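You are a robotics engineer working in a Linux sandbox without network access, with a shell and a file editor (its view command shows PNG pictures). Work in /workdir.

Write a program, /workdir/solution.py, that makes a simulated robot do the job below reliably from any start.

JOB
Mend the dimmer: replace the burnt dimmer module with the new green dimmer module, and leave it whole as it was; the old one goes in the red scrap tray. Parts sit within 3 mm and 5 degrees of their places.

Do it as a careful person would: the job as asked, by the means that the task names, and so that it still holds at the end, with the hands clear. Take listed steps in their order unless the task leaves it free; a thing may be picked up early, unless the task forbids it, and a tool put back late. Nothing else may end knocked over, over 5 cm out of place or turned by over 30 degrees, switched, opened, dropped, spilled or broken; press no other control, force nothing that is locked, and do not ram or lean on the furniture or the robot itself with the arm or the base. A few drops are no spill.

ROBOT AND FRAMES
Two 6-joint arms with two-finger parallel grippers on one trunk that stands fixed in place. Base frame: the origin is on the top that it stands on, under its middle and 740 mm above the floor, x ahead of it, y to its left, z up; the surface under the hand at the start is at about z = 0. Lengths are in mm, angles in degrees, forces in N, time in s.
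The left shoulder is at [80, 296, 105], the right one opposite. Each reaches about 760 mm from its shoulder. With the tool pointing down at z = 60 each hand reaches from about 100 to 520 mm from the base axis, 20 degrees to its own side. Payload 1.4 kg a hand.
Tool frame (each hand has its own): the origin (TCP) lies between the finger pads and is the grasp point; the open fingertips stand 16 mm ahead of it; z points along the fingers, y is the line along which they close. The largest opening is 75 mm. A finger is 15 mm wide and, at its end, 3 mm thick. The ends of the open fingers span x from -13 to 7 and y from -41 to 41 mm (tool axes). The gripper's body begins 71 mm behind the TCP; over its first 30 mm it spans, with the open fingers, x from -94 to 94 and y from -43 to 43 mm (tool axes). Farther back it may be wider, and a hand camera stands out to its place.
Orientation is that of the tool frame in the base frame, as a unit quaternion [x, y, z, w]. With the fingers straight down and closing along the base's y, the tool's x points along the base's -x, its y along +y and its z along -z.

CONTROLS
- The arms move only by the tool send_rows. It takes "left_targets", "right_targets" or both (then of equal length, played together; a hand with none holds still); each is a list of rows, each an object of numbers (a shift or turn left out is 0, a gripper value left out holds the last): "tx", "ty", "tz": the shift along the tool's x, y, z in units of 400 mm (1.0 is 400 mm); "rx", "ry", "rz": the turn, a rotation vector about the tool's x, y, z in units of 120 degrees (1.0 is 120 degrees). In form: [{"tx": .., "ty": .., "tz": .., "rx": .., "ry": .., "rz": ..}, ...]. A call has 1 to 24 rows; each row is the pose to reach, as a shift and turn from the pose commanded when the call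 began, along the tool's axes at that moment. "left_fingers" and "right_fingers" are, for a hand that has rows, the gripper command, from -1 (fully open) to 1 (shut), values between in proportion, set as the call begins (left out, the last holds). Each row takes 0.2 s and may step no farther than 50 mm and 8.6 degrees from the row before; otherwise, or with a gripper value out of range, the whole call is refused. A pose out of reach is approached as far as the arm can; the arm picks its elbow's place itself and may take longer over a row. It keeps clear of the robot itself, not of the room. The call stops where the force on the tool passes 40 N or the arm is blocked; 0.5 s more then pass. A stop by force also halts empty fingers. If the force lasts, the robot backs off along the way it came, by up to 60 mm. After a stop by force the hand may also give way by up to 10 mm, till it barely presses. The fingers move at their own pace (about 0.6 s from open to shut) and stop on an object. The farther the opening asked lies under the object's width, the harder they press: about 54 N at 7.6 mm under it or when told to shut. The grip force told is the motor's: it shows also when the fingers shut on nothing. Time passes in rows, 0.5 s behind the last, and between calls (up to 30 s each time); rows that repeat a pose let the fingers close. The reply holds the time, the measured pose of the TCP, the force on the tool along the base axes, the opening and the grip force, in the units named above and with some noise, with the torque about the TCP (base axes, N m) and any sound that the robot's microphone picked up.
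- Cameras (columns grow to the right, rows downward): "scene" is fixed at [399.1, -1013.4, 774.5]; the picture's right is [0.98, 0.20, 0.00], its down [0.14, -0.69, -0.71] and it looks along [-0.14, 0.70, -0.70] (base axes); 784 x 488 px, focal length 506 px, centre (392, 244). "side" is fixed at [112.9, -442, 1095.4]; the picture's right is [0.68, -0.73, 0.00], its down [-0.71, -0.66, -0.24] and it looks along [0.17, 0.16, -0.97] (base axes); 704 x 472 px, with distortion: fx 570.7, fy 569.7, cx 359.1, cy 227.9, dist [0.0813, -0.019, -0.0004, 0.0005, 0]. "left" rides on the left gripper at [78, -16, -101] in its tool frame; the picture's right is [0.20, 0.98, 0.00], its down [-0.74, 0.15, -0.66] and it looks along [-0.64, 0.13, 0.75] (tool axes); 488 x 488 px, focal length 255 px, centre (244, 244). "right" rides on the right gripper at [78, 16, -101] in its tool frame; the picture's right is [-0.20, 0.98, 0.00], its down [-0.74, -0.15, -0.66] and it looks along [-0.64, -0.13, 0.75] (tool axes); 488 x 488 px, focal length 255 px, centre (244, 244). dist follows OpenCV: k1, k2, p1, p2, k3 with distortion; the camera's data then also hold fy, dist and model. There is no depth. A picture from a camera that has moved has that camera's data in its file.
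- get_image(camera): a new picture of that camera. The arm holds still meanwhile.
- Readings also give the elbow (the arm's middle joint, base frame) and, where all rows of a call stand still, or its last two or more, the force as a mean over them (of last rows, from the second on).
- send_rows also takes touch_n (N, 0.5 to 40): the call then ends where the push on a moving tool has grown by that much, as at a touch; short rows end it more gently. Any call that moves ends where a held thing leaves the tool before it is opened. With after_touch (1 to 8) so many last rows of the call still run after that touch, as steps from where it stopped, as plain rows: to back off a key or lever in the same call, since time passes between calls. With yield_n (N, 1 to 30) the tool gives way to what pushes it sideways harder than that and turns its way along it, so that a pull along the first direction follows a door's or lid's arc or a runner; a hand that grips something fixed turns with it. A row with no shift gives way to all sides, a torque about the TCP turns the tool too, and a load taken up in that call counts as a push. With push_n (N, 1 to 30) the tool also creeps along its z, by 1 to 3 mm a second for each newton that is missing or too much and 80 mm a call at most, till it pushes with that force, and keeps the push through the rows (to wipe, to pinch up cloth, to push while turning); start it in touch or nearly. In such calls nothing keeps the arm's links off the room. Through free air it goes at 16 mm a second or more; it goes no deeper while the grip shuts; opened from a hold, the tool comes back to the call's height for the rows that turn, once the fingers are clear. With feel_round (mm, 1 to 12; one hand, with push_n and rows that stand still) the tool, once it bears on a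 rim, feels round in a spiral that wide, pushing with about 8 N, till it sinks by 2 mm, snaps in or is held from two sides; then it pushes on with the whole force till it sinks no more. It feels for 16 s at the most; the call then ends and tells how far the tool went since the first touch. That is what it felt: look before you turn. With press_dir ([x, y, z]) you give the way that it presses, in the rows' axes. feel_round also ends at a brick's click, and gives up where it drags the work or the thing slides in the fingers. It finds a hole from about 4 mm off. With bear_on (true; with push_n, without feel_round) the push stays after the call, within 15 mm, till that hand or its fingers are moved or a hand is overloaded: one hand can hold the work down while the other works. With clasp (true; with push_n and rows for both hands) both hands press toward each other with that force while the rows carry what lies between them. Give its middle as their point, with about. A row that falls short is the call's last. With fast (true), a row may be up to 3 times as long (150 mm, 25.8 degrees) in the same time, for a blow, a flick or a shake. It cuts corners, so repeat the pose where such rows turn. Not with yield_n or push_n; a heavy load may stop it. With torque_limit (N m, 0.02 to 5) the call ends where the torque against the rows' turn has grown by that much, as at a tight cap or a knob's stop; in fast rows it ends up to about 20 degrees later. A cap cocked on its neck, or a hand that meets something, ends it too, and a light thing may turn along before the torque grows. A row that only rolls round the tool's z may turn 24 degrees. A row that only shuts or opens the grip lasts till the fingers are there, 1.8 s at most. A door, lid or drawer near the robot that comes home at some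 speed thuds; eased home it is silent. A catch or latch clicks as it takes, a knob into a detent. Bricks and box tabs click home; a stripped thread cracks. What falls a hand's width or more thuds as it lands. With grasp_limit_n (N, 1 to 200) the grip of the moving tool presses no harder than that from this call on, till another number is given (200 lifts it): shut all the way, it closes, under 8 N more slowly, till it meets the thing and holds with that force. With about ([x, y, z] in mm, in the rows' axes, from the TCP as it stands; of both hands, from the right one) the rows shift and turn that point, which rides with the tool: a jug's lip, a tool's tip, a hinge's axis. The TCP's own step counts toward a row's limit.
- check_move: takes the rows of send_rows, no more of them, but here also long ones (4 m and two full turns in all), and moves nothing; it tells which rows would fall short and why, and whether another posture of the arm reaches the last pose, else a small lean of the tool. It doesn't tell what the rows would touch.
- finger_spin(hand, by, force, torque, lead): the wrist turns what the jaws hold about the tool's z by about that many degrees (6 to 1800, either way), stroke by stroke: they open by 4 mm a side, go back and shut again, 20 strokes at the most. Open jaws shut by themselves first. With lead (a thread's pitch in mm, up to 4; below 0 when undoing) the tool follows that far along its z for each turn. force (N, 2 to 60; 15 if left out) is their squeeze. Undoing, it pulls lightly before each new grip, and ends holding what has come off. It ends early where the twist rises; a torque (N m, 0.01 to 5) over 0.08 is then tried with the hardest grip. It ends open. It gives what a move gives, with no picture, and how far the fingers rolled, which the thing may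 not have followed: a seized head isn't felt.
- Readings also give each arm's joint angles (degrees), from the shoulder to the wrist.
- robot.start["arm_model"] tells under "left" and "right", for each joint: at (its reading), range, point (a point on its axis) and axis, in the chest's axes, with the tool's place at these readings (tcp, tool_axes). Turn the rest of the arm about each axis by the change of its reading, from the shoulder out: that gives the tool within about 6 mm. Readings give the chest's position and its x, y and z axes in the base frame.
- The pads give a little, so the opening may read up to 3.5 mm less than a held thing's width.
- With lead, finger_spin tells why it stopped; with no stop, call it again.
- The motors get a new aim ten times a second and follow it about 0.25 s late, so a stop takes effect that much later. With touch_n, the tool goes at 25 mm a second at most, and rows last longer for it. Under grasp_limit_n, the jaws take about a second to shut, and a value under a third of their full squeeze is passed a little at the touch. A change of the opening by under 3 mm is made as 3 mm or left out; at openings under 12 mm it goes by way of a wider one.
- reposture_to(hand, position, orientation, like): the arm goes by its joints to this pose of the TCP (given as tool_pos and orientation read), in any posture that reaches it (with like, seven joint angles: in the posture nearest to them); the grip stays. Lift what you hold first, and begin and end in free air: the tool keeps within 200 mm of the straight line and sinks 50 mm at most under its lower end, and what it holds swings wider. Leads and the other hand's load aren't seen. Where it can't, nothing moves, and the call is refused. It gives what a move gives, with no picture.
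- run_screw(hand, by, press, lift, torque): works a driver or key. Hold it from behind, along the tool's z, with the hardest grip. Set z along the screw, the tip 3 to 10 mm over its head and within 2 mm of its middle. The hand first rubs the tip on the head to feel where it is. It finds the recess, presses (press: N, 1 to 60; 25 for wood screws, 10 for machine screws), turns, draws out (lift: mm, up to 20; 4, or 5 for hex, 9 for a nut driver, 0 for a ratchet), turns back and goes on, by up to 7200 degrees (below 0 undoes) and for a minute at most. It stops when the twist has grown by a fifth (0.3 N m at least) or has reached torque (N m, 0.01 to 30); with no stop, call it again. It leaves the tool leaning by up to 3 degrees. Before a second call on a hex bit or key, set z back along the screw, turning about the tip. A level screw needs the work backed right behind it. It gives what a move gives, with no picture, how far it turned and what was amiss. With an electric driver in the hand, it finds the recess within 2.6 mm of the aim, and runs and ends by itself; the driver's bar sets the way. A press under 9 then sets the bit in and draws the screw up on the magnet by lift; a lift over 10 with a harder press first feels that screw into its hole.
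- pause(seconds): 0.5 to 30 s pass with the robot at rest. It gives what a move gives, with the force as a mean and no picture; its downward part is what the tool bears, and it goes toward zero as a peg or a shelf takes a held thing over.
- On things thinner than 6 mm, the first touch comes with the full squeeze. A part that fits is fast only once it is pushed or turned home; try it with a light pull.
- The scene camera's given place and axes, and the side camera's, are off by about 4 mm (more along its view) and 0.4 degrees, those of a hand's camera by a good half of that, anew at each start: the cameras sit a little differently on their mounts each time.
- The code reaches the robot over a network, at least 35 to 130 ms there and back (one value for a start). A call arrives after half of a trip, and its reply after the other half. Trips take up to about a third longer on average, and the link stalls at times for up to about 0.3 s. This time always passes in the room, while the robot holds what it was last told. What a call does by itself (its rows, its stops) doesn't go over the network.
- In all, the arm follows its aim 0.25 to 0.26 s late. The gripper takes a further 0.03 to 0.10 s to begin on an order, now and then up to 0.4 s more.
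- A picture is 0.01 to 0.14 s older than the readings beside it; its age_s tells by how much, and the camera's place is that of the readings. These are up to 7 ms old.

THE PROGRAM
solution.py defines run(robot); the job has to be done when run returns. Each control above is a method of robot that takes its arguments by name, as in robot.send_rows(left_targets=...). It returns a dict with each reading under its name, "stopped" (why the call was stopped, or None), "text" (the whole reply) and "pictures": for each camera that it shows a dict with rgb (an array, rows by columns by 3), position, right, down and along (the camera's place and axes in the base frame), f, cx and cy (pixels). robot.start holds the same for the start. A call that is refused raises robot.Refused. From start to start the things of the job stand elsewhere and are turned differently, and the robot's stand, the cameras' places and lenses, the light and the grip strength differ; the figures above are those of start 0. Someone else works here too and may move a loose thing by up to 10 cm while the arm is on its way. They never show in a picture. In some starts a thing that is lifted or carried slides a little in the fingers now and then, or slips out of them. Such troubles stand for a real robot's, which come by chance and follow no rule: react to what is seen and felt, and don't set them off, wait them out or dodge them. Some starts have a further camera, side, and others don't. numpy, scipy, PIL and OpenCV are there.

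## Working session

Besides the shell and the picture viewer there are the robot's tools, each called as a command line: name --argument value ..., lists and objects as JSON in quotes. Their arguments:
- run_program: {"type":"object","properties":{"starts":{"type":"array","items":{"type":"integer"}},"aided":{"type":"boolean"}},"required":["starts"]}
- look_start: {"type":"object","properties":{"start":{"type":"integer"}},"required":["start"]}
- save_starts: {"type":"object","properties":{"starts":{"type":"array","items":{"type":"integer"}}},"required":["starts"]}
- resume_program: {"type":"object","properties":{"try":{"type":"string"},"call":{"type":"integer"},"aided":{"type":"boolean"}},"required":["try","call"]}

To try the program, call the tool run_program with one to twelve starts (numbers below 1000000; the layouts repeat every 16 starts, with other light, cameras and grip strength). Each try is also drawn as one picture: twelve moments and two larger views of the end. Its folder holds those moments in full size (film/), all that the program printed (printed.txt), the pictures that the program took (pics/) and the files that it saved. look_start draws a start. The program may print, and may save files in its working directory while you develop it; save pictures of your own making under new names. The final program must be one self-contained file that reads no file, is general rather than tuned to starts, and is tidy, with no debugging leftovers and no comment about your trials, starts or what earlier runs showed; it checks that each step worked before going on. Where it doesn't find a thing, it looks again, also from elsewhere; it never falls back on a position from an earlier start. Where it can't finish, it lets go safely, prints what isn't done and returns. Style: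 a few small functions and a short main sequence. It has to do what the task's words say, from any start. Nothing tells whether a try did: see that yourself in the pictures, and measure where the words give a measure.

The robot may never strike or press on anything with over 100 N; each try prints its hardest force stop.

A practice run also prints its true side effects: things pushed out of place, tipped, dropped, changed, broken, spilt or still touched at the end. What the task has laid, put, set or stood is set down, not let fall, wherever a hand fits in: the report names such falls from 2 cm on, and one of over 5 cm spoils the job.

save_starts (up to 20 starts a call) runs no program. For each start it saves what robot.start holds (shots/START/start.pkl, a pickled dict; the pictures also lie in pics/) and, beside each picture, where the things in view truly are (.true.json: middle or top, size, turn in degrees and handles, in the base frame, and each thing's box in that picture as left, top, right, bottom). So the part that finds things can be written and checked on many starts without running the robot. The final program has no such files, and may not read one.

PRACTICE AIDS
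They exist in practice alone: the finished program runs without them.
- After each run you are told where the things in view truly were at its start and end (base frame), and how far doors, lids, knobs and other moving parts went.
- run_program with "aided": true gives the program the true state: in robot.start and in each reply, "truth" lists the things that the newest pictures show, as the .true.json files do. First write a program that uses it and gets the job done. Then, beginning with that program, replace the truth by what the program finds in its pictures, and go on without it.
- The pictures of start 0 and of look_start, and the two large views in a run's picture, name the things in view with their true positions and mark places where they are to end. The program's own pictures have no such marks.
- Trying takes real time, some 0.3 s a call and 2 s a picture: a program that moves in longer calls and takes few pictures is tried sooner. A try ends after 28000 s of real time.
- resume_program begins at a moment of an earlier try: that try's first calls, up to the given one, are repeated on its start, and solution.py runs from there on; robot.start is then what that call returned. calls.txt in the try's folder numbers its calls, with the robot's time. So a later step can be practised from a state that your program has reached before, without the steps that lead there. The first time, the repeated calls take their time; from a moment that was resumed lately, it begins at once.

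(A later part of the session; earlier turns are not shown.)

```bash
cd /workdir; cat mk.sh; wc -l src/*.py; cat src/a_geom.py src/c_edges.py src/e_parts.py
```

```text
#!/bin/bash
cd /workdir; cat src/a_geom.py src/c_edges.py src/e_parts.py src/f_see.py src/b_arm.py src/g_bench.py src/h_job.py dev/log.py "$@" > solution.py; python -c "exec(open('/workdir/solution.py').read())"
   64 src/a_geom.py
  187 src/b_arm.py
   71 src/c_edges.py
   35 src/e_parts.py
  130 src/f_see.py
  267 src/g_bench.py
  393 src/h_job.py
 1147 total
"""Mend the dimmer: knob and cover off, burnt module to the tray, new module in, cover and knob on."""
from contextlib import suppress

import cv2
import numpy as np
from numpy.linalg import inv, norm
from scipy.spatial.transform import Rotation


class Trouble(Exception):
    """A step did not work."""


class Lost(Trouble):
    def __init__(self, thing):
        super().__init__(f'the {thing.name} is not where it was expected')
        self.thing = thing


# ---------------------------------------------------------------- poses (4 x 4, mm and degrees)

def pose(R, p):
    R, p = np.asarray(R, float), np.asarray(p, float)
    T = np.zeros(np.broadcast_shapes(R.shape[:-2], p.shape[:-1]) + (4, 4))
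    T[..., :3, :3], T[..., :3, 3], T[..., 3, 3] = R, p, 1
    return T


def turn(axis, angle):
    angle, (i, j) = np.radians(angle), {'x': (1, 2), 'y': (2, 0), 'z': (0, 1)}[axis]
    T = np.tile(np.eye(4), np.shape(angle) + (1, 1))
    T[..., i, i], T[..., i, j], T[..., j, i], T[..., j, j] = np.cos(angle), -np.sin(angle), np.sin(angle), np.cos(angle)
    return T


def shift(x=0, y=0, z=0):
    return pose(np.eye(3), np.stack(np.broadcast_arrays(x, y, z), -1))


def flat(x, y, yaw, z=0):
    return shift(x, y, z) @ turn('z', yaw)


def apply(T, points):
    return points @ np.swapaxes(T[..., :3, :3], -1, -2) + T[..., None, :3, 3]


def twist(v):
    return pose(Rotation.from_rotvec(v[3:], degrees=True).as_matrix(), v[:3])


def untwist(T):
    return np.r_[T[:3, 3], Rotation.from_matrix(T[:3, :3]).as_rotvec(degrees=True)]


def heading(T):
    return np.degrees(np.arctan2(T[..., 1, 0], T[..., 0, 0]))


def level(T):
    return flat(T[0, 3], T[1, 3], heading(T))


DOWN, HALF = turn('y', 180), turn('z', 180)


# ---------------------------------------------------------------- shapes: edges to be seen and convex solids

BOTH = (-1, 1)
BENCH, PALE, TAN, RED, GREEN, DARK, OTHER = range(1, 8)
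LIGHTER, COOLER, WARMER, WHITER = np.array([[.5, .35, .15], [0, .2, .8], [1, 0, -.8], [1, 0, 0]])
YELLOWER, GREENER, BLUER, REDDER = np.array([[.7, .3, -1], [-.3, 1, -.7], [-.3, -.6, .9], [1, -.5, -.5]])


def line(a, b, out, tint):
    """Edge points as rows: place, way along, way out, the tint that is stronger inside, and a flag."""
    a, b = np.array(a, float), np.array(b, float)
    count = max(2, int(norm(b - a) / 2 + .37))
    places = a + ((np.arange(count) + .5) / count)[:, None] * (b - a)
    return np.c_[places, np.tile(np.r_[(b - a) / norm(b - a), out, tint, 0], (count, 1))]


def rect(a, b, z, tint, x=0, y=0, corner=1.5):
    long = [line((x + corner - a, y + s * b, z), (x + a - corner, y + s * b, z), (0, s, 0), tint) for s in BOTH]
    short = [line((x + s * a, y + corner - b, z), (x + s * a, y + b - corner, z), (s, 0, 0), tint) for s in BOTH]
    return np.vstack(long + short)


def ring(r, z, tint, x=0, y=0):
    angle = np.linspace(0, 2 * np.pi, max(10, int(3 * r + .37)), endpoint=False)
    out = np.c_[np.cos(angle), np.sin(angle), 0 * angle]
    return np.c_[out * r + (x, y, z), np.cross((0, 0, 1), out), out, np.tile(np.r_[tint, 0], (len(out), 1))]


def outline(edges):
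    """Flag top edges that show only where the side below them is turned away."""
    return np.c_[edges[:, :12], np.ones(len(edges))]


def block(a, b, low, high, x=0, y=0):
    """A solid as rows: a face's normal and its distance from the origin."""
    return np.c_[np.r_[np.eye(3), -np.eye(3)], [a + x, b + y, high, a - x, b - y, -low]]


def drum(r, low, high):
    angle = np.arange(16) * np.pi / 8
    sides = np.c_[np.cos(angle), np.sin(angle), 0 * angle, 0 * angle + .98 * r]
    return np.r_[sides, [[0, 0, 1, high], [0, 0, -1, -low]]]


class Shape:
    """The origin lies under its middle; size is half length, half width and height; marks are inner edges."""

    def __init__(self, size, colour, solids, rim, marks=(), hull=None):
        self.size, self.colour, self.solids = np.array(size, float), colour, solids
        self.rim, self.marks = np.vstack(rim), np.vstack([np.zeros((0, 13)), *marks])
        self.hull = block(*size[:2], 0, size[2]) if hull is None else hull
        self.corners = np.array([(x, y, z) for x in BOTH for y in BOTH for z in (0, 1)]) * self.size

    def under(self, top, z):
        """This shape with another one seated on it at height z."""
        lifted = [solid + np.c_[0 * solid[:, :3], z * solid[:, 2]] for solid in top.solids]
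        rim, marks = top.rim + z * np.eye(13)[2], top.marks + z * np.eye(13)[2]
        edges = ([self.rim, rim], [self.marks, marks]) if top.colour == self.colour else ([self.rim], [self.marks, rim, marks])
        return Shape(np.maximum(self.size, top.size + (0, 0, z)), self.colour, self.solids + lifted, *edges)

    def entry(self, eye, points):
        """How far on the way from the eye to each point the shape is met (1 at the point, inf if never)."""
        met = np.full(len(points), np.inf)
        for solid in self.solids:
            rate = (points - eye) @ solid[:, :3].T + 1e-9
            share = (solid[:, 3] - .3 - solid[:, :3] @ eye) / rate
            near, far = np.where(rate < 0, share, 0).max(1), np.where(rate > 0, share, np.inf).min(1)
            met = np.minimum(met, np.where(near < far, near, np.inf))
        return met


FLOOR, EAR, RIM, KNOB_SEAT, SHAFT = 4, 8, 12, 34, 43
PLATE = Shape((73, 29.5, EAR), PALE, [block(73, 29.5, 0, 7.5)],
              [outline(rect(73, 29.5, 7.5, LIGHTER, corner=8)), rect(73, 29.5, .3, WARMER, corner=8)],
              [ring(2.1, 7.8, -LIGHTER, 63 * s) for s in BOTH])
BASE = Shape((73, 29.5, RIM), PALE, PLATE.solids + [block(49.8, 26.8, EAR, 11.5)], [PLATE.rim],
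             [PLATE.marks, rect(29.3, 19.3, RIM, -LIGHTER), *(ring(3.8, RIM, -LIGHTER, 39 * s) for s in BOTH)])
BOARD = [block(29, 19, 0, 18.1), drum(7.45, 18, 23.6), drum(2.9, 23, 38.5),
         *(block(4.25, 12.85, 18, 23.8, 22 * s) for s in BOTH), *(block(7.8, 2.85, 18, 22, 0, 13.9 * s) for s in BOTH)]
POT = [outline(ring(7.45, 23.6, WHITER)), outline(ring(2.7, 38.7, WHITER))]
FITTINGS = [edges for s in BOTH for edges in (
    outline(rect(4.25, 12.85, 23.8, BLUER, 22 * s, 0, 1)), rect(4.25, 12.85, 18.1, BLUER, 22 * s, 0, 1),
    rect(7.8, 2.85, 18.1, -GREENER, 0, 13.9 * s, 1), *(ring(2.6, 24.2, WHITER, 22 * s, 7 * t) for t in BOTH))]
OLD = Shape((29, 19, 39), DARK, BOARD, [outline(rect(29.1, 19.05, 18.1, -COOLER)), rect(29, 19, 1.6, -COOLER)], POT)
NEW = Shape((29, 19, 39), GREEN, BOARD, [outline(rect(29.1, 19.05, 18.1, GREENER)), rect(29.1, 19.05, 17, GREENER)],
            POT + FITTINGS + [rect(29, 19, 1.6, -COOLER)])
LID = Shape((52.5, 29.5, 25), PALE, [block(52.5, 29.5, 0, 23.9)], [outline(rect(52.5, 29.5, 23.9, LIGHTER))],
            [ring(4.2, 25, -LIGHTER), *(line((x * s, -13, 25), (x * s, 13, 25), (out * s, 0, 0), -LIGHTER)
                                        for s in BOTH for x, out in ((29.2, -1), (44.6, 1)))])
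COVER = Shape(LID.size, PALE, LID.solids, [LID.rim, rect(52.5, 29.5, 0, WARMER)], [LID.marks])
KNOB = Shape((16, 16, 18), TAN, [drum(15.5, 0, 15)], [outline(ring(15.7, 16, YELLOWER)), ring(15.7, 0, YELLOWER)])
COVERED = PLATE.under(LID, EAR)
WHOLE = COVERED.under(KNOB, KNOB_SEAT)
TRAY = Shape((65, 50, 30), RED, [block(65, 50, 0, 29)],
             [outline(rect(65, 50, 29, REDDER, corner=8)), rect(65, 50, 1, REDDER, corner=8)])
LEAFLET = Shape((210, 97, 265), PALE, [],
                [line((-210, y, z), (210, y, z), (0, .454 * s, .891 * s), LIGHTER) for y, z, s in ((-97, 0, -1), (37, 265, 1))]
                + [line((210 * s, -97, 0), (210 * s, y, z), (s, 0, 0), LIGHTER) for s in BOTH for y, z in ((37, 265), (97, 0))],
                hull=np.r_[block(210, 97, 0, 265), [[0, -.891, .454, 86], [0, .975, .221, 105]]])
FINGER = np.array([(7, 0, 16), (7, 2, 16), (8, 26, -60), (-70, 0, -60)], float)
FINGERS = Shape((0, 0, 0), DARK, [],
                [line(np.multiply(a, (1, s, 1)), np.multiply(b, (1, s, 1)), (0, out * s, 0), -COOLER) for s in BOTH
                 for a, b, out in (((-7.4, 36.45, 8), (-37.55, 38.25, -25), -1), ((7.55, 39.15, 13), (7.45, 42.2, -3), 1),
                                   ((7.7, 42.3, -10), (7.6, 54.85, -40), 1))])
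```

```bash
cd /workdir; cat src/f_see.py src/b_arm.py
```

```text
# ---------------------------------------------------------------- finding shapes in pictures

# The worth of an edge by what lies inside (rows) and outside it: not shown, bench, something else, the shape's colour.
PAIRS = np.array([[0, 0, 0, 0], [-.3, -.3, -.3, -.3], [0, .3, 0, -.1], [.2, 1, .5, .1]])


class Picture:
    """A picture with its camera's pose, each pixel's colour class, and a mask of what it shows clearly."""

    def __init__(self, data):
        self.data = data
        axes = Rotation.from_matrix(np.c_[data['right'], data['down'], data['along']])
        self.pose = pose(axes.as_matrix(), data['position'])
        self.smooth = cv2.GaussianBlur(data['rgb'].astype('f4'), (0, 0), .6)
        self.clear = np.zeros(self.smooth.shape[:2], 'u1')
        self.clear[4:-4, 4:-4] = 1
        r, g, b = np.log(self.smooth + 4).transpose(2, 0, 1)
        warm, green, light = r - b, g - (r + b) / 2, (r + g + b) / 3
        blue = (abs(warm + .42) < .25) & (abs(green - .05) < .08)
        light -= np.median(light[blue]) if blue.mean() > .05 else 4.4
        self.colour = np.select(
            [(green > .19) & (abs(warm + .3) < .55), (warm > .4) & (green < -.15), light < -.65, blue,
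             (abs(warm - .65) < .3) & (green > .04), (abs(warm - .05) < .25) & (light > .3)],
            [GREEN, RED, DARK, BENCH, TAN, PALE], OTHER).astype('u1')

    def project(self, T, points):
        """The pixels of points that are carried by pose T."""
        points = apply(inv(self.pose) @ T, points)
        xy = points[..., :2] / points[..., 2:].clip(1)
        if 'dist' in self.data:
            r2 = (xy ** 2).sum(-1, keepdims=True).clip(0, 1.5)
            xy = xy * (1 + self.data['dist'][0] * r2 + self.data['dist'][1] * r2 ** 2)
        return xy * (self.data['f'], self.data.get('fy', self.data['f'])) + (self.data['cx'] - .5, self.data['cy'] - .5)

    def classes(self, T, points):
        """The colour class at each point; 0 where the picture doesn't show it."""
        at = (self.project(T, points) + .5).clip(0, np.array(self.clear.shape[::-1]) - 1).astype(int)
        return (self.colour * self.clear)[at[..., 1], at[..., 0]]

    def hide(self, T, points):
        """Leave out the outline of these points."""
        hull = cv2.convexHull(np.int32(self.project(T, points).clip(-2000, 2000)))
        cv2.fillPoly(self.clear, [hull], 0)
        cv2.polylines(self.clear, [hull], True, 0, 5)

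    def hide_balls(self, centres, radii):
        depths = apply(inv(self.pose), centres)[:, 2]
        for at, depth, r in zip(self.project(np.eye(4), centres), depths, radii):
            if depth > r and abs(at).max() < 1200:
                cv2.circle(self.clear, np.int32(at).tolist(), int(self.data['f'] * (r + 6) / depth), 0, -1)


def likeness(picture, shape, poses, edges, margin):
    """How well these edges part the shape's colour from the bench, at each pose."""
    kind = np.full(8, 2)
    kind[shape.colour], kind[BENCH], kind[0] = 3, 1, 0
    inside, outside = (kind[picture.classes(poses, edges[:, :3] + s * margin * edges[:, 6:9])] for s in BOTH)
    score = PAIRS[inside, outside].mean(-1)
    if shape.colour != PALE:
        score -= (picture.classes(poses, edges[:12, :3] + 2 * shape.size[1] * edges[:12, 6:9]) == shape.colour).mean(-1)
    return score


def search(pictures, shape, middle, span, height=0):
    """Where, within span of the middle, the shape lies on the bench by its colour, and how well it matches."""
    rng, step = np.random.default_rng(0), .4 * shape.size[1]
    count = min(int(12 * span[0] * span[1] * shape.size[0] / step ** 3), 150000)
    tries = rng.uniform(-1, 1, (count, 4)) * (*span, 180, 0) + (*middle[:2], 0, 0)
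    for scale, kept in ((1, 200), (.7, 100), (.5, 50), (.35, 25), (.25, 12), (.18, 8), (.12, 5), (.12, 1)):
        edges = rng.permutation(shape.rim)[:int(30 / scale)]
        poses, margin = flat(*tries.T), max(scale * step, 3)
        scores = norm([likeness(picture, shape, poses, edges, margin).clip(0) for picture in pictures], axis=0)
        best = tries[np.argsort(-scores)[:kept]]
        near = best.repeat(15, 0) + rng.normal(size=(15 * len(best), 4)) * (.6 * step, .6 * step, 12, height) * scale
        tries = np.vstack([best + (0, 0, yaw, 0) for yaw in (0, 90, 180)] + [near])
    return flat(*best[0]), scores.max()


def find_edges(picture, edges, T, reach):
    """For each edge point: the nearest such edge in the picture, its normal there, and a weight."""
    at, along, out = (picture.project(T, edges[:, :3] + d) for d in (0, .1 * edges[:, 3:6], .1 * edges[:, 6:9]))
    normal = (along - at)[:, ::-1] * (-1, 1)
    normal *= (np.where((normal * (out - at)).sum(1) < 0, -1, 1) / norm(normal, axis=1))[:, None]
    steps = np.arange(-reach - 1, reach + 1.1, .5)
    grid = (at[:, None] + steps[:, None] * normal[:, None]).astype('f4')
    across = cv2.remap(picture.smooth, grid, None, cv2.INTER_CUBIC, borderMode=cv2.BORDER_REPLICATE)
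    tint = (across * edges[:, None, 9:12]).sum(2)
    drop, steps = tint[:, :-4] - tint[:, 4:], steps[3:-3]
    a, b, c = drop[:, :-2], drop[:, 1:-1], drop[:, 2:]
    peaks = (b >= a) * (b > c) * b.clip(0)
    best = np.arange(len(at)), (peaks * np.exp(-.5 * (steps / reach) ** 2)).argmax(1)
    offset = steps[best[1]] + .25 * (a - c)[best] / np.minimum((a - 2 * b + c)[best], -1e-6)
    weight = (peaks[best] / 20).clip(0, 1) * (peaks[best] > 5)
    return at + normal * offset.clip(-reach, reach)[:, None], normal, weight


def edges_in_view(picture, shape, T):
    edges, eye = np.r_[shape.rim, shape.marks], (inv(T) @ picture.pose)[:3, 3]
    facing = ((eye - edges[:, :3]) * edges[:, 6:9]).sum(1) * edges[:, 12] > 0
    return edges[(picture.classes(T, edges[:, :3]) > 0) & ~facing & (shape.entry(eye, edges[:, :3]) > 1)]


def fit(picture, shape, guess, reaches=(8, 6, 4, 3, 2, 2), doubt=(10, 10, 10, 3, 3, 3)):
    """The shape's pose near the guess by its edges, and the share of them that the picture bears out."""
    T, prior = guess, np.diag(1 / np.array(doubt, float) ** 2)
    probes = np.array([twist(v) for v in np.r_[np.zeros((1, 6)), np.eye(6) * 1e-3]])
    for reach in reaches:
        seen = edges_in_view(picture, shape, T)
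        if len(seen) < 15:
            return guess, 0
        found, normal, weight = find_edges(picture, seen, T, reach)
        for narrow in (3, 6, 9, 12):
            miss = ((picture.project(T @ probes, seen[:, :3]) - found) * normal).sum(-1)
            slope, miss = (miss[1:] - miss[0]) / 1e-3, miss[0]
            trust = weight / (1 + (miss / max(.4, reach / narrow)) ** 2) ** 2
            pull = slope @ (trust * miss) + prior @ untwist(inv(guess) @ T)
            T = T @ twist(-np.linalg.solve((slope * trust) @ slope.T + prior, pull))
    return T, np.sum((weight > 0) & (abs(miss) < 1)) / max(len(seen), min(40, len(shape.rim) / 3))


def best_fit(picture, shape, guess, **options):
    """The best of the fits from the guess and from round about it."""
    best = guess, 0
    for nudge in [(0, 0, 0)] + [4 * k * s * axis for k in (1, 2) for axis in np.eye(3) for s in BOTH]:
        best = max(best, fit(picture, shape, guess @ shift(*nudge), **options), key=lambda result: result[1])
        if best[1] > .88:
            break
    return best


# ---------------------------------------------------------------- the arms

UPPER, FORE, WRIST, BEND = 264, 252.25, 74, 13.76
REACH = np.array([44, 0, 166.3])
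LIMITS = np.array([[-150, 150], [-88, 118], [15, 175], [-88, 88], [-88, 88], [-118, 118]])
STIFFNESS = np.array([80, 80, 80, 10, 10, 10.])    # N m a radian
STICTION = np.array([.22, .75, .7, .65, .72, .45])    # degrees by which a turning joint trails its aim
LAG = 148    # mm; much farther behind its aim, the arm counts as blocked
TIP = shift(z=16)


def links(side, q):
    """Shoulder, elbow, wrist joint and wrist centre, and the tool's pose, at joint angles q."""
    swing, lift, bend, pitch, sway, roll = np.moveaxis(np.asarray(q, float), -1, 0)
    slopes = np.radians([lift, lift + bend - BEND, lift + bend + pitch])
    out = np.r_[[0 * swing], (np.sin(slopes).T * [UPPER, FORE, WRIST]).T].cumsum(0) + 20
    up = np.r_[[0 * swing], (np.cos(slopes).T * [UPPER, FORE, WRIST]).T].cumsum(0) + 105
    joints = np.stack([60 + out * np.cos(np.radians(swing)), 300 * side + out * np.sin(np.radians(swing)), up], -1)
    R = (turn('z', swing) @ turn('y', lift + bend + pitch) @ turn('x', -sway) @ turn('z', roll))[..., :3, :3]
    return joints, pose(R, joints[3] + R @ REACH)


def fk(side, q):
    return links(side, q)[1]


def ik(side, T):
    """Joint angles for tool poses; out of reach, the elbow reads as straight."""
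    x, y, z = np.moveaxis(T[..., :3, 3] - T[..., :3, :3] @ REACH - (60, 300 * side, 105), -1, 0)
    swing = np.degrees(np.arctan2(y, x))
    R = turn('z', -swing) @ T
    pitch = np.arctan2(R[..., 0, 2], R[..., 2, 2]) % (2 * np.pi)
    out, up = np.hypot(x, y) - 20 - WRIST * np.sin(pitch), z - WRIST * np.cos(pitch)
    bend = np.arccos(np.clip((out ** 2 + up ** 2 - UPPER ** 2 - FORE ** 2) / (2 * UPPER * FORE), -1, 1))
    lift = np.arctan2(out, up) - np.arctan2(FORE * np.sin(bend), UPPER + FORE * np.cos(bend))
    sway, roll = np.arcsin(R[..., 1, 2].clip(-1, 1)), np.arctan2(R[..., 1, 0], R[..., 1, 1])
    return np.stack([swing, *np.degrees([lift, bend, pitch - lift - bend, sway, roll])], -1) + [0, 0, BEND, -BEND, 0, 0]


def slack(q):
    """Degrees left to the nearest joint limit."""
    return np.minimum(q - LIMITS[:, 0], LIMITS[:, 1] - q).min(-1)


def pressing(side, q, force, point):
    """The joints' aims that press this point of the tool straight down, and how far the tool lags behind them."""
    z = (fk(side, q[..., None, :] + np.r_[np.zeros((1, 6)), np.eye(6) * 1e-3]) @ point)[..., 2, 3]
    aims = q - force * (z[..., 1:] - z[..., :1]) * np.degrees(1) ** 2 / STIFFNESS
    return aims, norm(fk(side, aims) - fk(side, q), axis=(-1, -2))


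def hand_balls(side, opening):
    """The gripper and its camera as balls (x, y, z, radius) in the tool's frame, the fingers first."""
    finger = [(-3, 1, 11, 6), (-8, 2, -5, 11), (-8, 5, -25, 13), (-28, 5, -25, 13),
              (-8, 10, -50, 17), (-38, 10, -50, 17), (-70, 10, -55, 17)]
    half = [(x, y + opening / 2, z, r) for x, y, z, r in finger]
    half += [(x, max(28, opening / 2 + 14), -78, 20) for x in (-12, -44, -76)]
    return np.array([(x, y * s, z, r) for x, y, z, r in half for s in (-1, 1)] + [(-44, 0, z, 34) for z in (-90, -125, -160)]
                    + [(84, -16 * side, -106, 20), (50, -11 * side, -112, 10), (20, -7 * side, -118, 10)])


class Arm:
    """All places are in the frame of this arm's own readings, which its camera shares."""

    def __init__(self, robot, name):
        self.robot, self.name, self.side = robot, name, 1 if name == 'left' else -1
        self.load, self.held, self.heard, self.skew, self.other = None, np.eye(4), '', np.eye(4), None
        self.read(robot.start)
        picture = Picture(robot.start['pictures'][name])
        self.told = self.mount = inv(self.pose) @ picture.pose
        self.calibrated = .5
        self.own(picture)
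        self.anchor()

    def halted(self):
        self.aim, self.goal, self.drag = self.pose, self.q, np.zeros(6)

    def anchor(self):
        """Make the pose that the tool has the commanded one."""
        self.halted()
        with suppress(self.robot.Refused):
            self.read(self.robot.reposture_to(hand=self.name, position=self.aim[:3, 3].tolist(), like=self.joints,
                                              orientation=Rotation.from_matrix(self.aim[:3, :3]).as_quat().tolist()))

    def read(self, reply):
        self.pose = pose(Rotation.from_quat(reply[self.name + '_orientation']).as_matrix(), reply[self.name + '_tool_pos'])
        self.q, self.width = ik(self.side, self.pose), reply[self.name + '_gripper_width']
        self.force, self.joints = np.array(reply[self.name + '_force']), list(reply[self.name + '_joint angles'])
        self.heard += ''.join(line for line in reply['text'].split('\n') if line.startswith('heard'))

    def balls(self, q, opening):
        """Centres and radii of balls that fill the hand, its load and the limbs, at joint angles q."""
        (shoulder, elbow, wrist, centre), tool = links(self.side, q)
        hand = hand_balls(self.side, opening)
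        if self.load:
            points = apply(self.held, np.r_[self.load.shape.corners[::2], self.load.shape.rim[::20, :3]])
            hand = np.r_[hand, np.c_[points, np.zeros(len(points))]]
        limbs = [shoulder + (elbow - shoulder) * t for t in np.linspace(.55, 1, 4)]
        limbs += [elbow + (wrist - elbow) * t for t in np.linspace(.2, 1, 5)]
        limbs += [centre - 62 * (turn('z', q[..., 0]) @ turn('y', q[..., 1:4].sum(-1)))[..., :3, 0]]
        centres = np.concatenate([apply(tool, hand[:, :3]), np.stack(limbs, -2)], -2)
        return apply(self.skew, centres), np.r_[hand[:, 3], [42] * 9, 35]

    def send(self, rows, **options):
        """Command these joint angles, one set a row."""
        for start in range(0, len(rows), 24):
            way = fk(self.side, rows[start:start + 24])
            steps = [untwist(T) / np.repeat([400, 120], 3) for T in inv(self.aim) @ way]
            targets = [dict(zip(('tx', 'ty', 'tz', 'rx', 'ry', 'rz'), step.tolist())) for step in steps]
            reply = self.robot.send_rows(**{self.name + '_targets': targets}, **options)
            self.read(reply)
            self.other.read(reply)
            self.aim = way[-1]
            if reply['stopped']:
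                self.halted()
                log('  stop', self.other.force, self.other.goal - self.other.q)
                if self.other.force[2] < 15:
                    self.other.halted()
                raise Trouble(f"the {self.name} arm was stopped: {reply['stopped']}")
            if 'out of reach' in reply['text']:
                self.anchor()
                raise Trouble(f'the {self.name} arm fell short')

    def run(self, way, pace=32):
        """Go through these joint angles at pace mm a row, leading each joint by its friction."""
        if slack(np.array(way)).min() < -1.5:
            raise Trouble(f'the {self.name} arm cannot reach there')
        rows = []
        for q in way:
            T = fk(self.side, np.linspace(self.goal, q, 9))
            steps = np.abs([untwist(U) for U in inv(T[:-1]) @ T[1:]])
            count = 8 * max(norm(steps[:, :3], axis=1).max() / pace, norm(steps[:, 3:], axis=1).max() / min(pace / 2, 5.5))
            for goal in np.linspace(self.goal, q, int(count) + 2)[1:]:
                drag = (self.drag + 10 * (goal - self.goal)).clip(-STICTION, STICTION)
                rows += [self.goal + drag] * bool(pace > 8 and abs(drag - self.drag).sum() > 1) + [goal + drag]
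                self.goal, self.drag = goal, drag
        self.send(rows + rows[-1:] * 2)

    def glide(self, *poses, pace=8):
        """Move by straight lines from where the tool is through these poses."""
        way = []
        for start, end in zip((self.pose, *poses), poses):
            v = untwist(inv(start) @ end)
            way += [start @ twist(v * t) for t in np.linspace(0, 1, int(norm(v) / 15) + 2)[1:]]
        self.run(ik(self.side, np.array(way)) + self.goal - self.q, pace)

    def settle(self, T):
        """Come down to T with each joint turning the same way every time, which repeats closely."""
        high, near, low = ik(self.side, shift(z=(18, 6, 0)) @ T)
        back = np.where(low > near - .005, 1, -1) * (1, 2, 2, 2, 2, 2)
        start = ik(self.side, shift(z=max(0, T[2, 3] + 12 - self.pose[2, 3])) @ self.pose)
        self.run([start, (high - back).clip(*LIMITS.T), near, low], 5)

    def press(self, force):
        """Press straight down with the load, or else with the fingertips."""
        aims, lag = pressing(self.side, self.q, force, self.held if self.load else TIP)
        self.run([self.q + (aims - self.q) * LAG / max(lag, LAG)], 6)

    def relax(self):
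        if self.force[2] > 12:
            self.press(6)
        self.press(0)

    def grip(self, opening):
        if opening == 0 or abs(opening - self.width) > 3:
            self.send([self.goal + self.drag] * 5, **{self.name + '_fingers': float(1 - 2 * opening / 75)})

    def own(self, picture):
        """Give a hand picture its camera's true place, found from the open fingers, and leave the fingers out."""
        if self.width > 73 and self.calibrated < .9:
            tool, share = fit(picture, FINGERS, self.pose, (14, 10, 6, 4, 3, 2), (3, 3, 3, .2, .2, .2))
            if share > self.calibrated:
                self.mount, self.calibrated = inv(tool) @ picture.pose, share
        picture.pose = self.pose @ self.mount
        picture.clear[335:] = 0
        for s in BOTH:
            picture.hide(self.pose, (FINGER + (0, self.width / 2, 0)) * (1, s, 1))
        self.picture = picture

    def look(self):
        picture = Picture(self.robot.get_image(camera=self.name)['pictures'][self.name])
        self.pose = picture.pose @ inv(self.told)
        self.q = ik(self.side, self.pose)
        self.own(picture)
        return picture
```

```bash
cd /workdir; cat src/g_bench.py
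```

```text
# ---------------------------------------------------------------- the bench: what lies where, and keeping clear of it

POSTS = np.array([(25 - .35 * z, 0, z, 24) for z in range(90, 600, 25)] + [(0, 0, z, 45) for z in (15, 55)]
                 + [(-145, 40 * s, 665, 65) for s in BOTH] + [(60, 300 * s, z, 42) for s in BOTH for z in (20, 60, 105)])
CELL, CORNER = 10, np.array([-300, -900])
CELLS = np.dstack([*np.mgrid[:120, :180] * CELL + CORNER[:, None, None], np.zeros((120, 180))])
HOVER = shift(z=60)
VIEWS = ((0, 0), (0, 65), (0, -65), (90, 0), (-80, 0))


class Thing:
    """grip is the height of the tool's origin in a grasp; seat and fitted tell how a part sits on the dimmer."""

    def __init__(self, name, shape, grip=0, seat=0, fitted=None):
        self.name, self.shape, self.grip, self.seat, self.fitted = name, shape, grip, seat, fitted
        self.pose = None


def tucked(swing, lift):
    return np.array([swing, lift, 95, 70, 0, 0.])


def gap(one, other):
    (a, ra), (b, rb) = one, other
    square = (a ** 2).sum(-1)[..., :, None] + (b ** 2).sum(-1)[..., None, :] - 2 * a @ np.swapaxes(b, -1, -2)
    return (np.sqrt(square.clip(0)) - ra[:, None] - rb).min((-1, -2))


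def outside(thing, points):
    """How far the points lie outside the thing's hull."""
    return (apply(inv(thing.pose), points) @ thing.shape.hull[:, :3].T - thing.shape.hull[:, 3]).max(-1)


def cell(grid, points):
    at = ((points[..., :2] - CORNER) / CELL + .5).clip(0, np.array(grid.shape) - 1).astype(int)
    return grid[at[..., 0], at[..., 1]]


class Bench:
    def __init__(self, robot):
        self.robot, self.arms = robot, [Arm(robot, 'left'), Arm(robot, 'right')]
        self.arms[0].other, self.arms[1].other = self.arms[::-1]
        self.leaflet = Thing('leaflet', LEAFLET)
        self.things, self.holder, self.rng = [], None, np.random.default_rng(0)
        self.bare = np.zeros(CELLS.shape[:2], bool)
        self.heights = self.wall = None
        self.free_air = np.vstack([arm.balls(arm.q, arm.width)[0] for arm in self.arms])

    def note(self, picture, arm=None):
        """Leave the robot out of a picture and note where it shows bare bench."""
        picture.hide_balls(POSTS[:, :3], POSTS[:, 3])
        for each in self.arms:
            if each is not arm:
                picture.hide_balls(*each.balls(each.q, each.width))
        near = norm(CELLS - picture.pose[:3, 3], axis=-1) < (330 if arm else 2000)
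        self.bare |= near & (picture.classes(np.eye(4), CELLS) == BENCH)
        return picture

    def chart(self):
        """Reckon with clutter wherever no bare bench was seen, and with a wall behind the leaflet where the bench ends."""
        known = np.any([self.bare] + [outside(thing, CELLS) < 50 for thing in self.things], 0)
        self.heights = 60 * cv2.dilate(np.uint8(~known), np.ones((5, 5), 'u1'))
        ways = (self.leaflet.pose @ turn('z', np.arange(-20, 21, 4)))[:, :3, 1]
        bench = CELLS[cv2.erode(np.uint8(self.bare), np.ones((5, 5), 'u1'), borderValue=0) > 0]
        free = np.r_[bench, self.free_air, apply(self.leaflet.pose, LEAFLET.corners)]
        self.wall = ways, (free @ ways.T).max(0) + 20

    def look(self, arm):
        """A hand picture; the pose of the load in the hand is fitted anew, and the load is left out."""
        picture = self.note(arm.look(), arm)
        self.chart()
        if arm.load:
            shape = arm.load.shape
            if arm.width < 2 * shape.size[1] - 6:
                raise Trouble(f'the {arm.load.name} has left the fingers')
            guess = arm.pose @ arm.held
            found, share = best_fit(picture, shape, guess, reaches=(6, 4, 3, 2, 2))
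            if share < .65:
                slid = [best_fit(picture, shape, shift(z=-sunk) @ guess @ turn('y', swung)) for sunk in (4, 14) for swung in (-10, 0, 10)]
                found, share = max(slid + [(found, share)], key=lambda result: result[1])
            log('  held', arm.load.name, share, untwist(inv(arm.pose) @ found)[:3], untwist(inv(guess) @ found), **(dict(picture=(picture, shape, found)) if share < .65 else {}))
            if share < .6:
                raise Trouble(f'the {arm.load.name} is not clearly seen in the fingers')
            arm.held = inv(arm.pose) @ found
            picture.hide(arm.pose @ arm.held, np.r_[shape.rim, shape.marks][:, :3] * (1.04, 1.04, 1))
        return picture

    def survey(self, wanted):
        """Find these things roughly, from the first pictures and from more with the arms drawn back."""
        fixed = [name for name in ('scene', 'side') if name in self.robot.start['pictures']]
        pictures = [self.note(Picture(self.robot.start['pictures'][name])) for name in fixed]
        pictures += [self.note(arm.picture, arm) for arm in self.arms]
        leaflet = self.leaflet
        leaflet.pose, _ = search(pictures, LEAFLET, (350, 0), (420, 750))
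        self.things = [leaflet]
        self.chart()
        for arm in self.arms:
            self.rest(arm)
        pictures += [self.note(Picture(self.robot.get_image(camera=name)['pictures'][name])) for name in fixed]
        self.things, doubtful = [], []
        for thing in [leaflet] + wanted:
            thing.pose, score = search(pictures, thing.shape, (350, 0), (420, 750))
            log('survey', thing.name, score, untwist(thing.pose))
            self.things.append(thing)
            doubtful += [thing] * bool(score < .3 and thing is not leaflet)
            for picture in pictures:
                picture.hide(thing.pose, LEAFLET.rim[::9, :3] if thing is leaflet else thing.shape.corners)
        self.chart()
        for thing in doubtful:
            self.sweep(thing)

    def clearance(self, arm, q, beside=(), opening=75):
        """The least gap round the arm at each q; the fingers may come close to the things beside them."""
        centres, radii = balls = arm.balls(q, opening)
        other = arm.other
        gaps = [gap(balls, (POSTS[:, :3], POSTS[:, 3])) - 20]
        if other is self.holder or not beside:
            gaps.append(gap(balls, other.balls(other.q, other.width)) - (0 if other is self.holder else 15))
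        apart = [outside(thing, centres) - radii - 20 * (thing.shape is LEAFLET) for thing in self.things if thing not in beside]
        floor = centres[..., 2] - radii - (0 if beside else cell(self.heights, centres))
        if beside:
            floor = floor[..., np.r_[8:26, -10:0]] + 10
        wall = (self.wall[1] - centres @ self.wall[0].T).min(-1) - radii
        return np.min(gaps + [each.min(-1) for each in apart + [floor, wall]], 0)

    def room(self, arm, tools, beside):
        """How well the arm can work at these tool poses and above them: up to 40, below 0 if it can't."""
        q = ik(arm.side, np.array([tools, HOVER @ tools]))
        room = np.minimum(3 * slack(q).min(0) - 6, 40)
        able = room > 0
        if able.any():
            room[able] = np.minimum(room[able], self.clearance(arm, q[:, able], beside).min(0))
        return room

    def travel(self, arm, goal):
        """Go to a tool pose or to joint angles by a short way that keeps clear."""
        start, goal = arm.q, ik(arm.side, goal) if goal.shape == (4, 4) else goal
        routes = np.array([np.linspace(start, goal, 4), [start, tucked(start[0], -35), tucked(goal[0], -35), goal]])
        for spread in (20, 20, 12, 12, 6, 0):
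            q = np.linspace(routes[:, :-1], routes[:, 1:], 14, axis=2)
            gaps = self.clearance(arm, q, opening=arm.width)
            need = max(gaps[0, (0, -1), (0, -1)].min(), -30)
            lengths = norm(np.diff(routes, axis=1) * (1, 1, 1, .4, .4, .2), axis=-1)
            heights = (fk(arm.side, q)[..., 2, 3] - 100).clip(0) * bool(arm.load)
            best = (lengths * (1 + ((25 - gaps).clip(0) ** 2 / 25 + heights / 25).mean(-1))).sum(1).argmin()
            route, least = routes[best], gaps[best].min()
            if not spread or least > min(25, need - 2) and (best == 0 or len(routes) > 2):
                break
            noise = self.rng.normal(size=(60, 4, 6)) * self.rng.uniform(.3, 1.5, (60, 1, 1)) * (.6, 1, 1, .5, .3, .3) * spread
            noise[..., 3] -= (noise[..., 1] + noise[..., 2]) / 2
            routes = np.r_[route[None], (routes[:2].repeat(30, 0) if len(routes) == 2 else route) + noise * np.c_[[0, 1, 1, 0]]]
            routes[:, 1:3] = routes[:, 1:3].clip(*(LIMITS + (2, -2)).T)
        log('  travel', arm.name, 'spread', spread, 'least', least, 'ends', need, 'high', heights[best].max())
        if least < min(0, need - 15):
            raise Trouble(f'no clear way for the {arm.name} arm')
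        arm.run(route[1:], 24 if arm.load else 32)

    def back_off(self, arm):
        """Step into the most room while the arm is close to something."""
        ways = turn('z', np.arange(0, 360, 20)[:, None]) @ turn('y', (0, -35, -70))
        for _ in range(4):
            steps = np.r_[[arm.q], ik(arm.side, shift(*30 * ways[..., :3, 0].reshape(-1, 3).T) @ arm.pose)]
            gaps = np.minimum(self.clearance(arm, steps, opening=arm.width), 10 * slack(steps))
            if gaps[0] > min(15, gaps.max() - 3):
                return
            arm.run([steps[gaps.argmax()]], 12)

    def rest(self, arm):
        q = np.array([tucked(swing * arm.side, lift) for swing in range(-30, 91, 10) for lift in (-20, -45)])
        q = q[(self.clearance(arm, q).clip(max=45) - .2 * abs(q[:, 0] - 60 * arm.side) + .2 * q[:, 1]).argmax()]
        if abs(q - arm.q).max() > 5:
            self.back_off(arm)
            self.travel(arm, q)

    def use(self, arm):
        """Make way for this arm."""
        if arm.other is not self.holder:
            self.rest(arm.other)

    def around(self, thing):
        """The thing, and what it lies on or in."""
        return [each for each in self.things if each is thing or outside(each, level(thing.pose)[None, :3, 3]) < 10]

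    def spot(self, picture, thing, span=150):
        """Update the thing's pose from a hand picture, if it shows the thing within span of its last place."""
        found, share = fit(picture, thing.shape, thing.pose)
        if share < .88:
            for each in self.things:
                if each not in self.around(thing) + [self.leaflet] and each.shape.colour == thing.shape.colour:
                    picture.hide(each.pose, each.shape.corners)
            guess, score = search([picture], thing.shape, thing.pose[:3, 3], (span, span), 12)
            swivel = heading(inv(guess) @ thing.pose)
            guess = guess @ turn('z', swivel if thing.shape is KNOB else 180 * round(swivel / 180))
            found, share = max((found, share), best_fit(picture, thing.shape, guess, reaches=(12, 8, 6, 4, 3, 2, 2)),
                               key=lambda result: result[1])
        log('  spot', thing.name, share, untwist(found), picture=(picture, thing.shape, found))
        if share > .75 and found[2, 2] > .92 and -25 < found[2, 3] < 55:
            thing.pose = found
            return True

    def locate(self, arm, thing, tool, views=VIEWS):
        """See a thing with the hand camera, from this tool pose over it or else from near by."""
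        last = level(thing.pose)
        for x, y in views:
            q = ik(arm.side, level(last @ tool) @ shift(-x, y) @ inv(level(last @ tool)) @ last @ tool)
            if slack(q) > 0 and (x == y == 0 or self.clearance(arm, q) > 5):
                self.travel(arm, q)
                if self.spot(self.look(arm), thing):
                    return self.unmoved(thing, last, 40)
        raise Lost(thing)

    def unmoved(self, thing, last, limit):
        if norm((thing.pose - last)[:2, 3]) > limit or abs(heading(inv(last) @ thing.pose)) > limit / 2:
            raise Trouble(f'the {thing.name} has moved')

    def offset(self, arm, thing):
        """The pose of the load, or else of the tool, relative to a thing whose slope is known, from a new picture."""
        picture, last = self.look(arm), thing.pose
        found, share = best_fit(picture, thing.shape, last, doubt=(10, 10, 10, .03, .03, 3))
        log('  offset', share, untwist(inv(found) @ arm.pose @ arm.held), arm.force, picture=(picture, thing.shape, found))
        if share > .8:
            thing.pose = found
        elif not self.spot(picture, thing):
            raise Trouble(f'the {thing.name} is not where it was seen')
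        self.unmoved(thing, last, 18)
        return inv(thing.pose) @ arm.pose @ arm.held

    def line_up(self, arm, thing, goal, tolerance):
        """Bring the load, or else the tool, to this pose relative to a thing."""
        aim = thing.pose @ goal
        if norm((aim - arm.pose @ arm.held)[:2, 3]) > 12:
            self.travel(arm, shift(z=max(15, (arm.pose @ arm.held - aim)[2, 3])) @ aim @ inv(arm.held))
        for gain in (1, .6, .5, .4, .4, .4):
            arm.settle(aim @ inv(arm.held))
            miss = untwist(inv(self.offset(arm, thing)) @ goal)
            log('    miss', miss)
            if norm(miss[:2]) < tolerance and abs(miss[2]) < tolerance + 2 and abs(miss[5]) < tolerance + .4:
                return
            aim = aim @ twist(miss * gain)

    def sweep(self, thing):
        """Look for a thing with both hand cameras, all over their reach."""
        views = [(arm, np.array([swing * arm.side, lift, bend, 178 - lift - bend, 0, 0]))
                 for arm in self.arms if arm is not self.holder
                 for swing in range(-60, 121, 30) for lift, bend in ((-10, 118), (25, 76))]
        last = thing.pose
        for arm, q in sorted(views, key=lambda view: norm((fk(view[0].side, view[1]) - last)[:2, 3])):
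            if self.clearance(arm, q, [thing]) > 10:
                self.use(arm)
                self.travel(arm, q)
                thing.pose = flat(*arm.pose[:2, 3], heading(last))
                if self.spot(self.look(arm), thing, 220):
                    return
                thing.pose = last
        raise Trouble(f'the {thing.name} is nowhere to be seen')

    def free_places(self, thing):
        """Poses on bare bench for the thing, and the space that it would have round it."""
        others = np.min([outside(each, CELLS) for each in self.things if each is not thing], 0)
        bare = self.bare | (outside(thing, CELLS) < 40)
        space = np.minimum(cv2.distanceTransform(np.uint8(bare), cv2.DIST_L2, 3) * CELL + 15, others)
        x, y = CELLS[::3, ::3][space[::3, ::3] > 15 + thing.shape.size[1]].T[:2]
        near = (np.hypot(x - 60, abs(y) - 300) < 520) & (x > 50)
        places = flat(x[near, None], y[near, None], np.arange(0, 360, 30)).reshape(-1, 4, 4)
        return places, cell(space, apply(places, thing.shape.corners)).min(-1)
```

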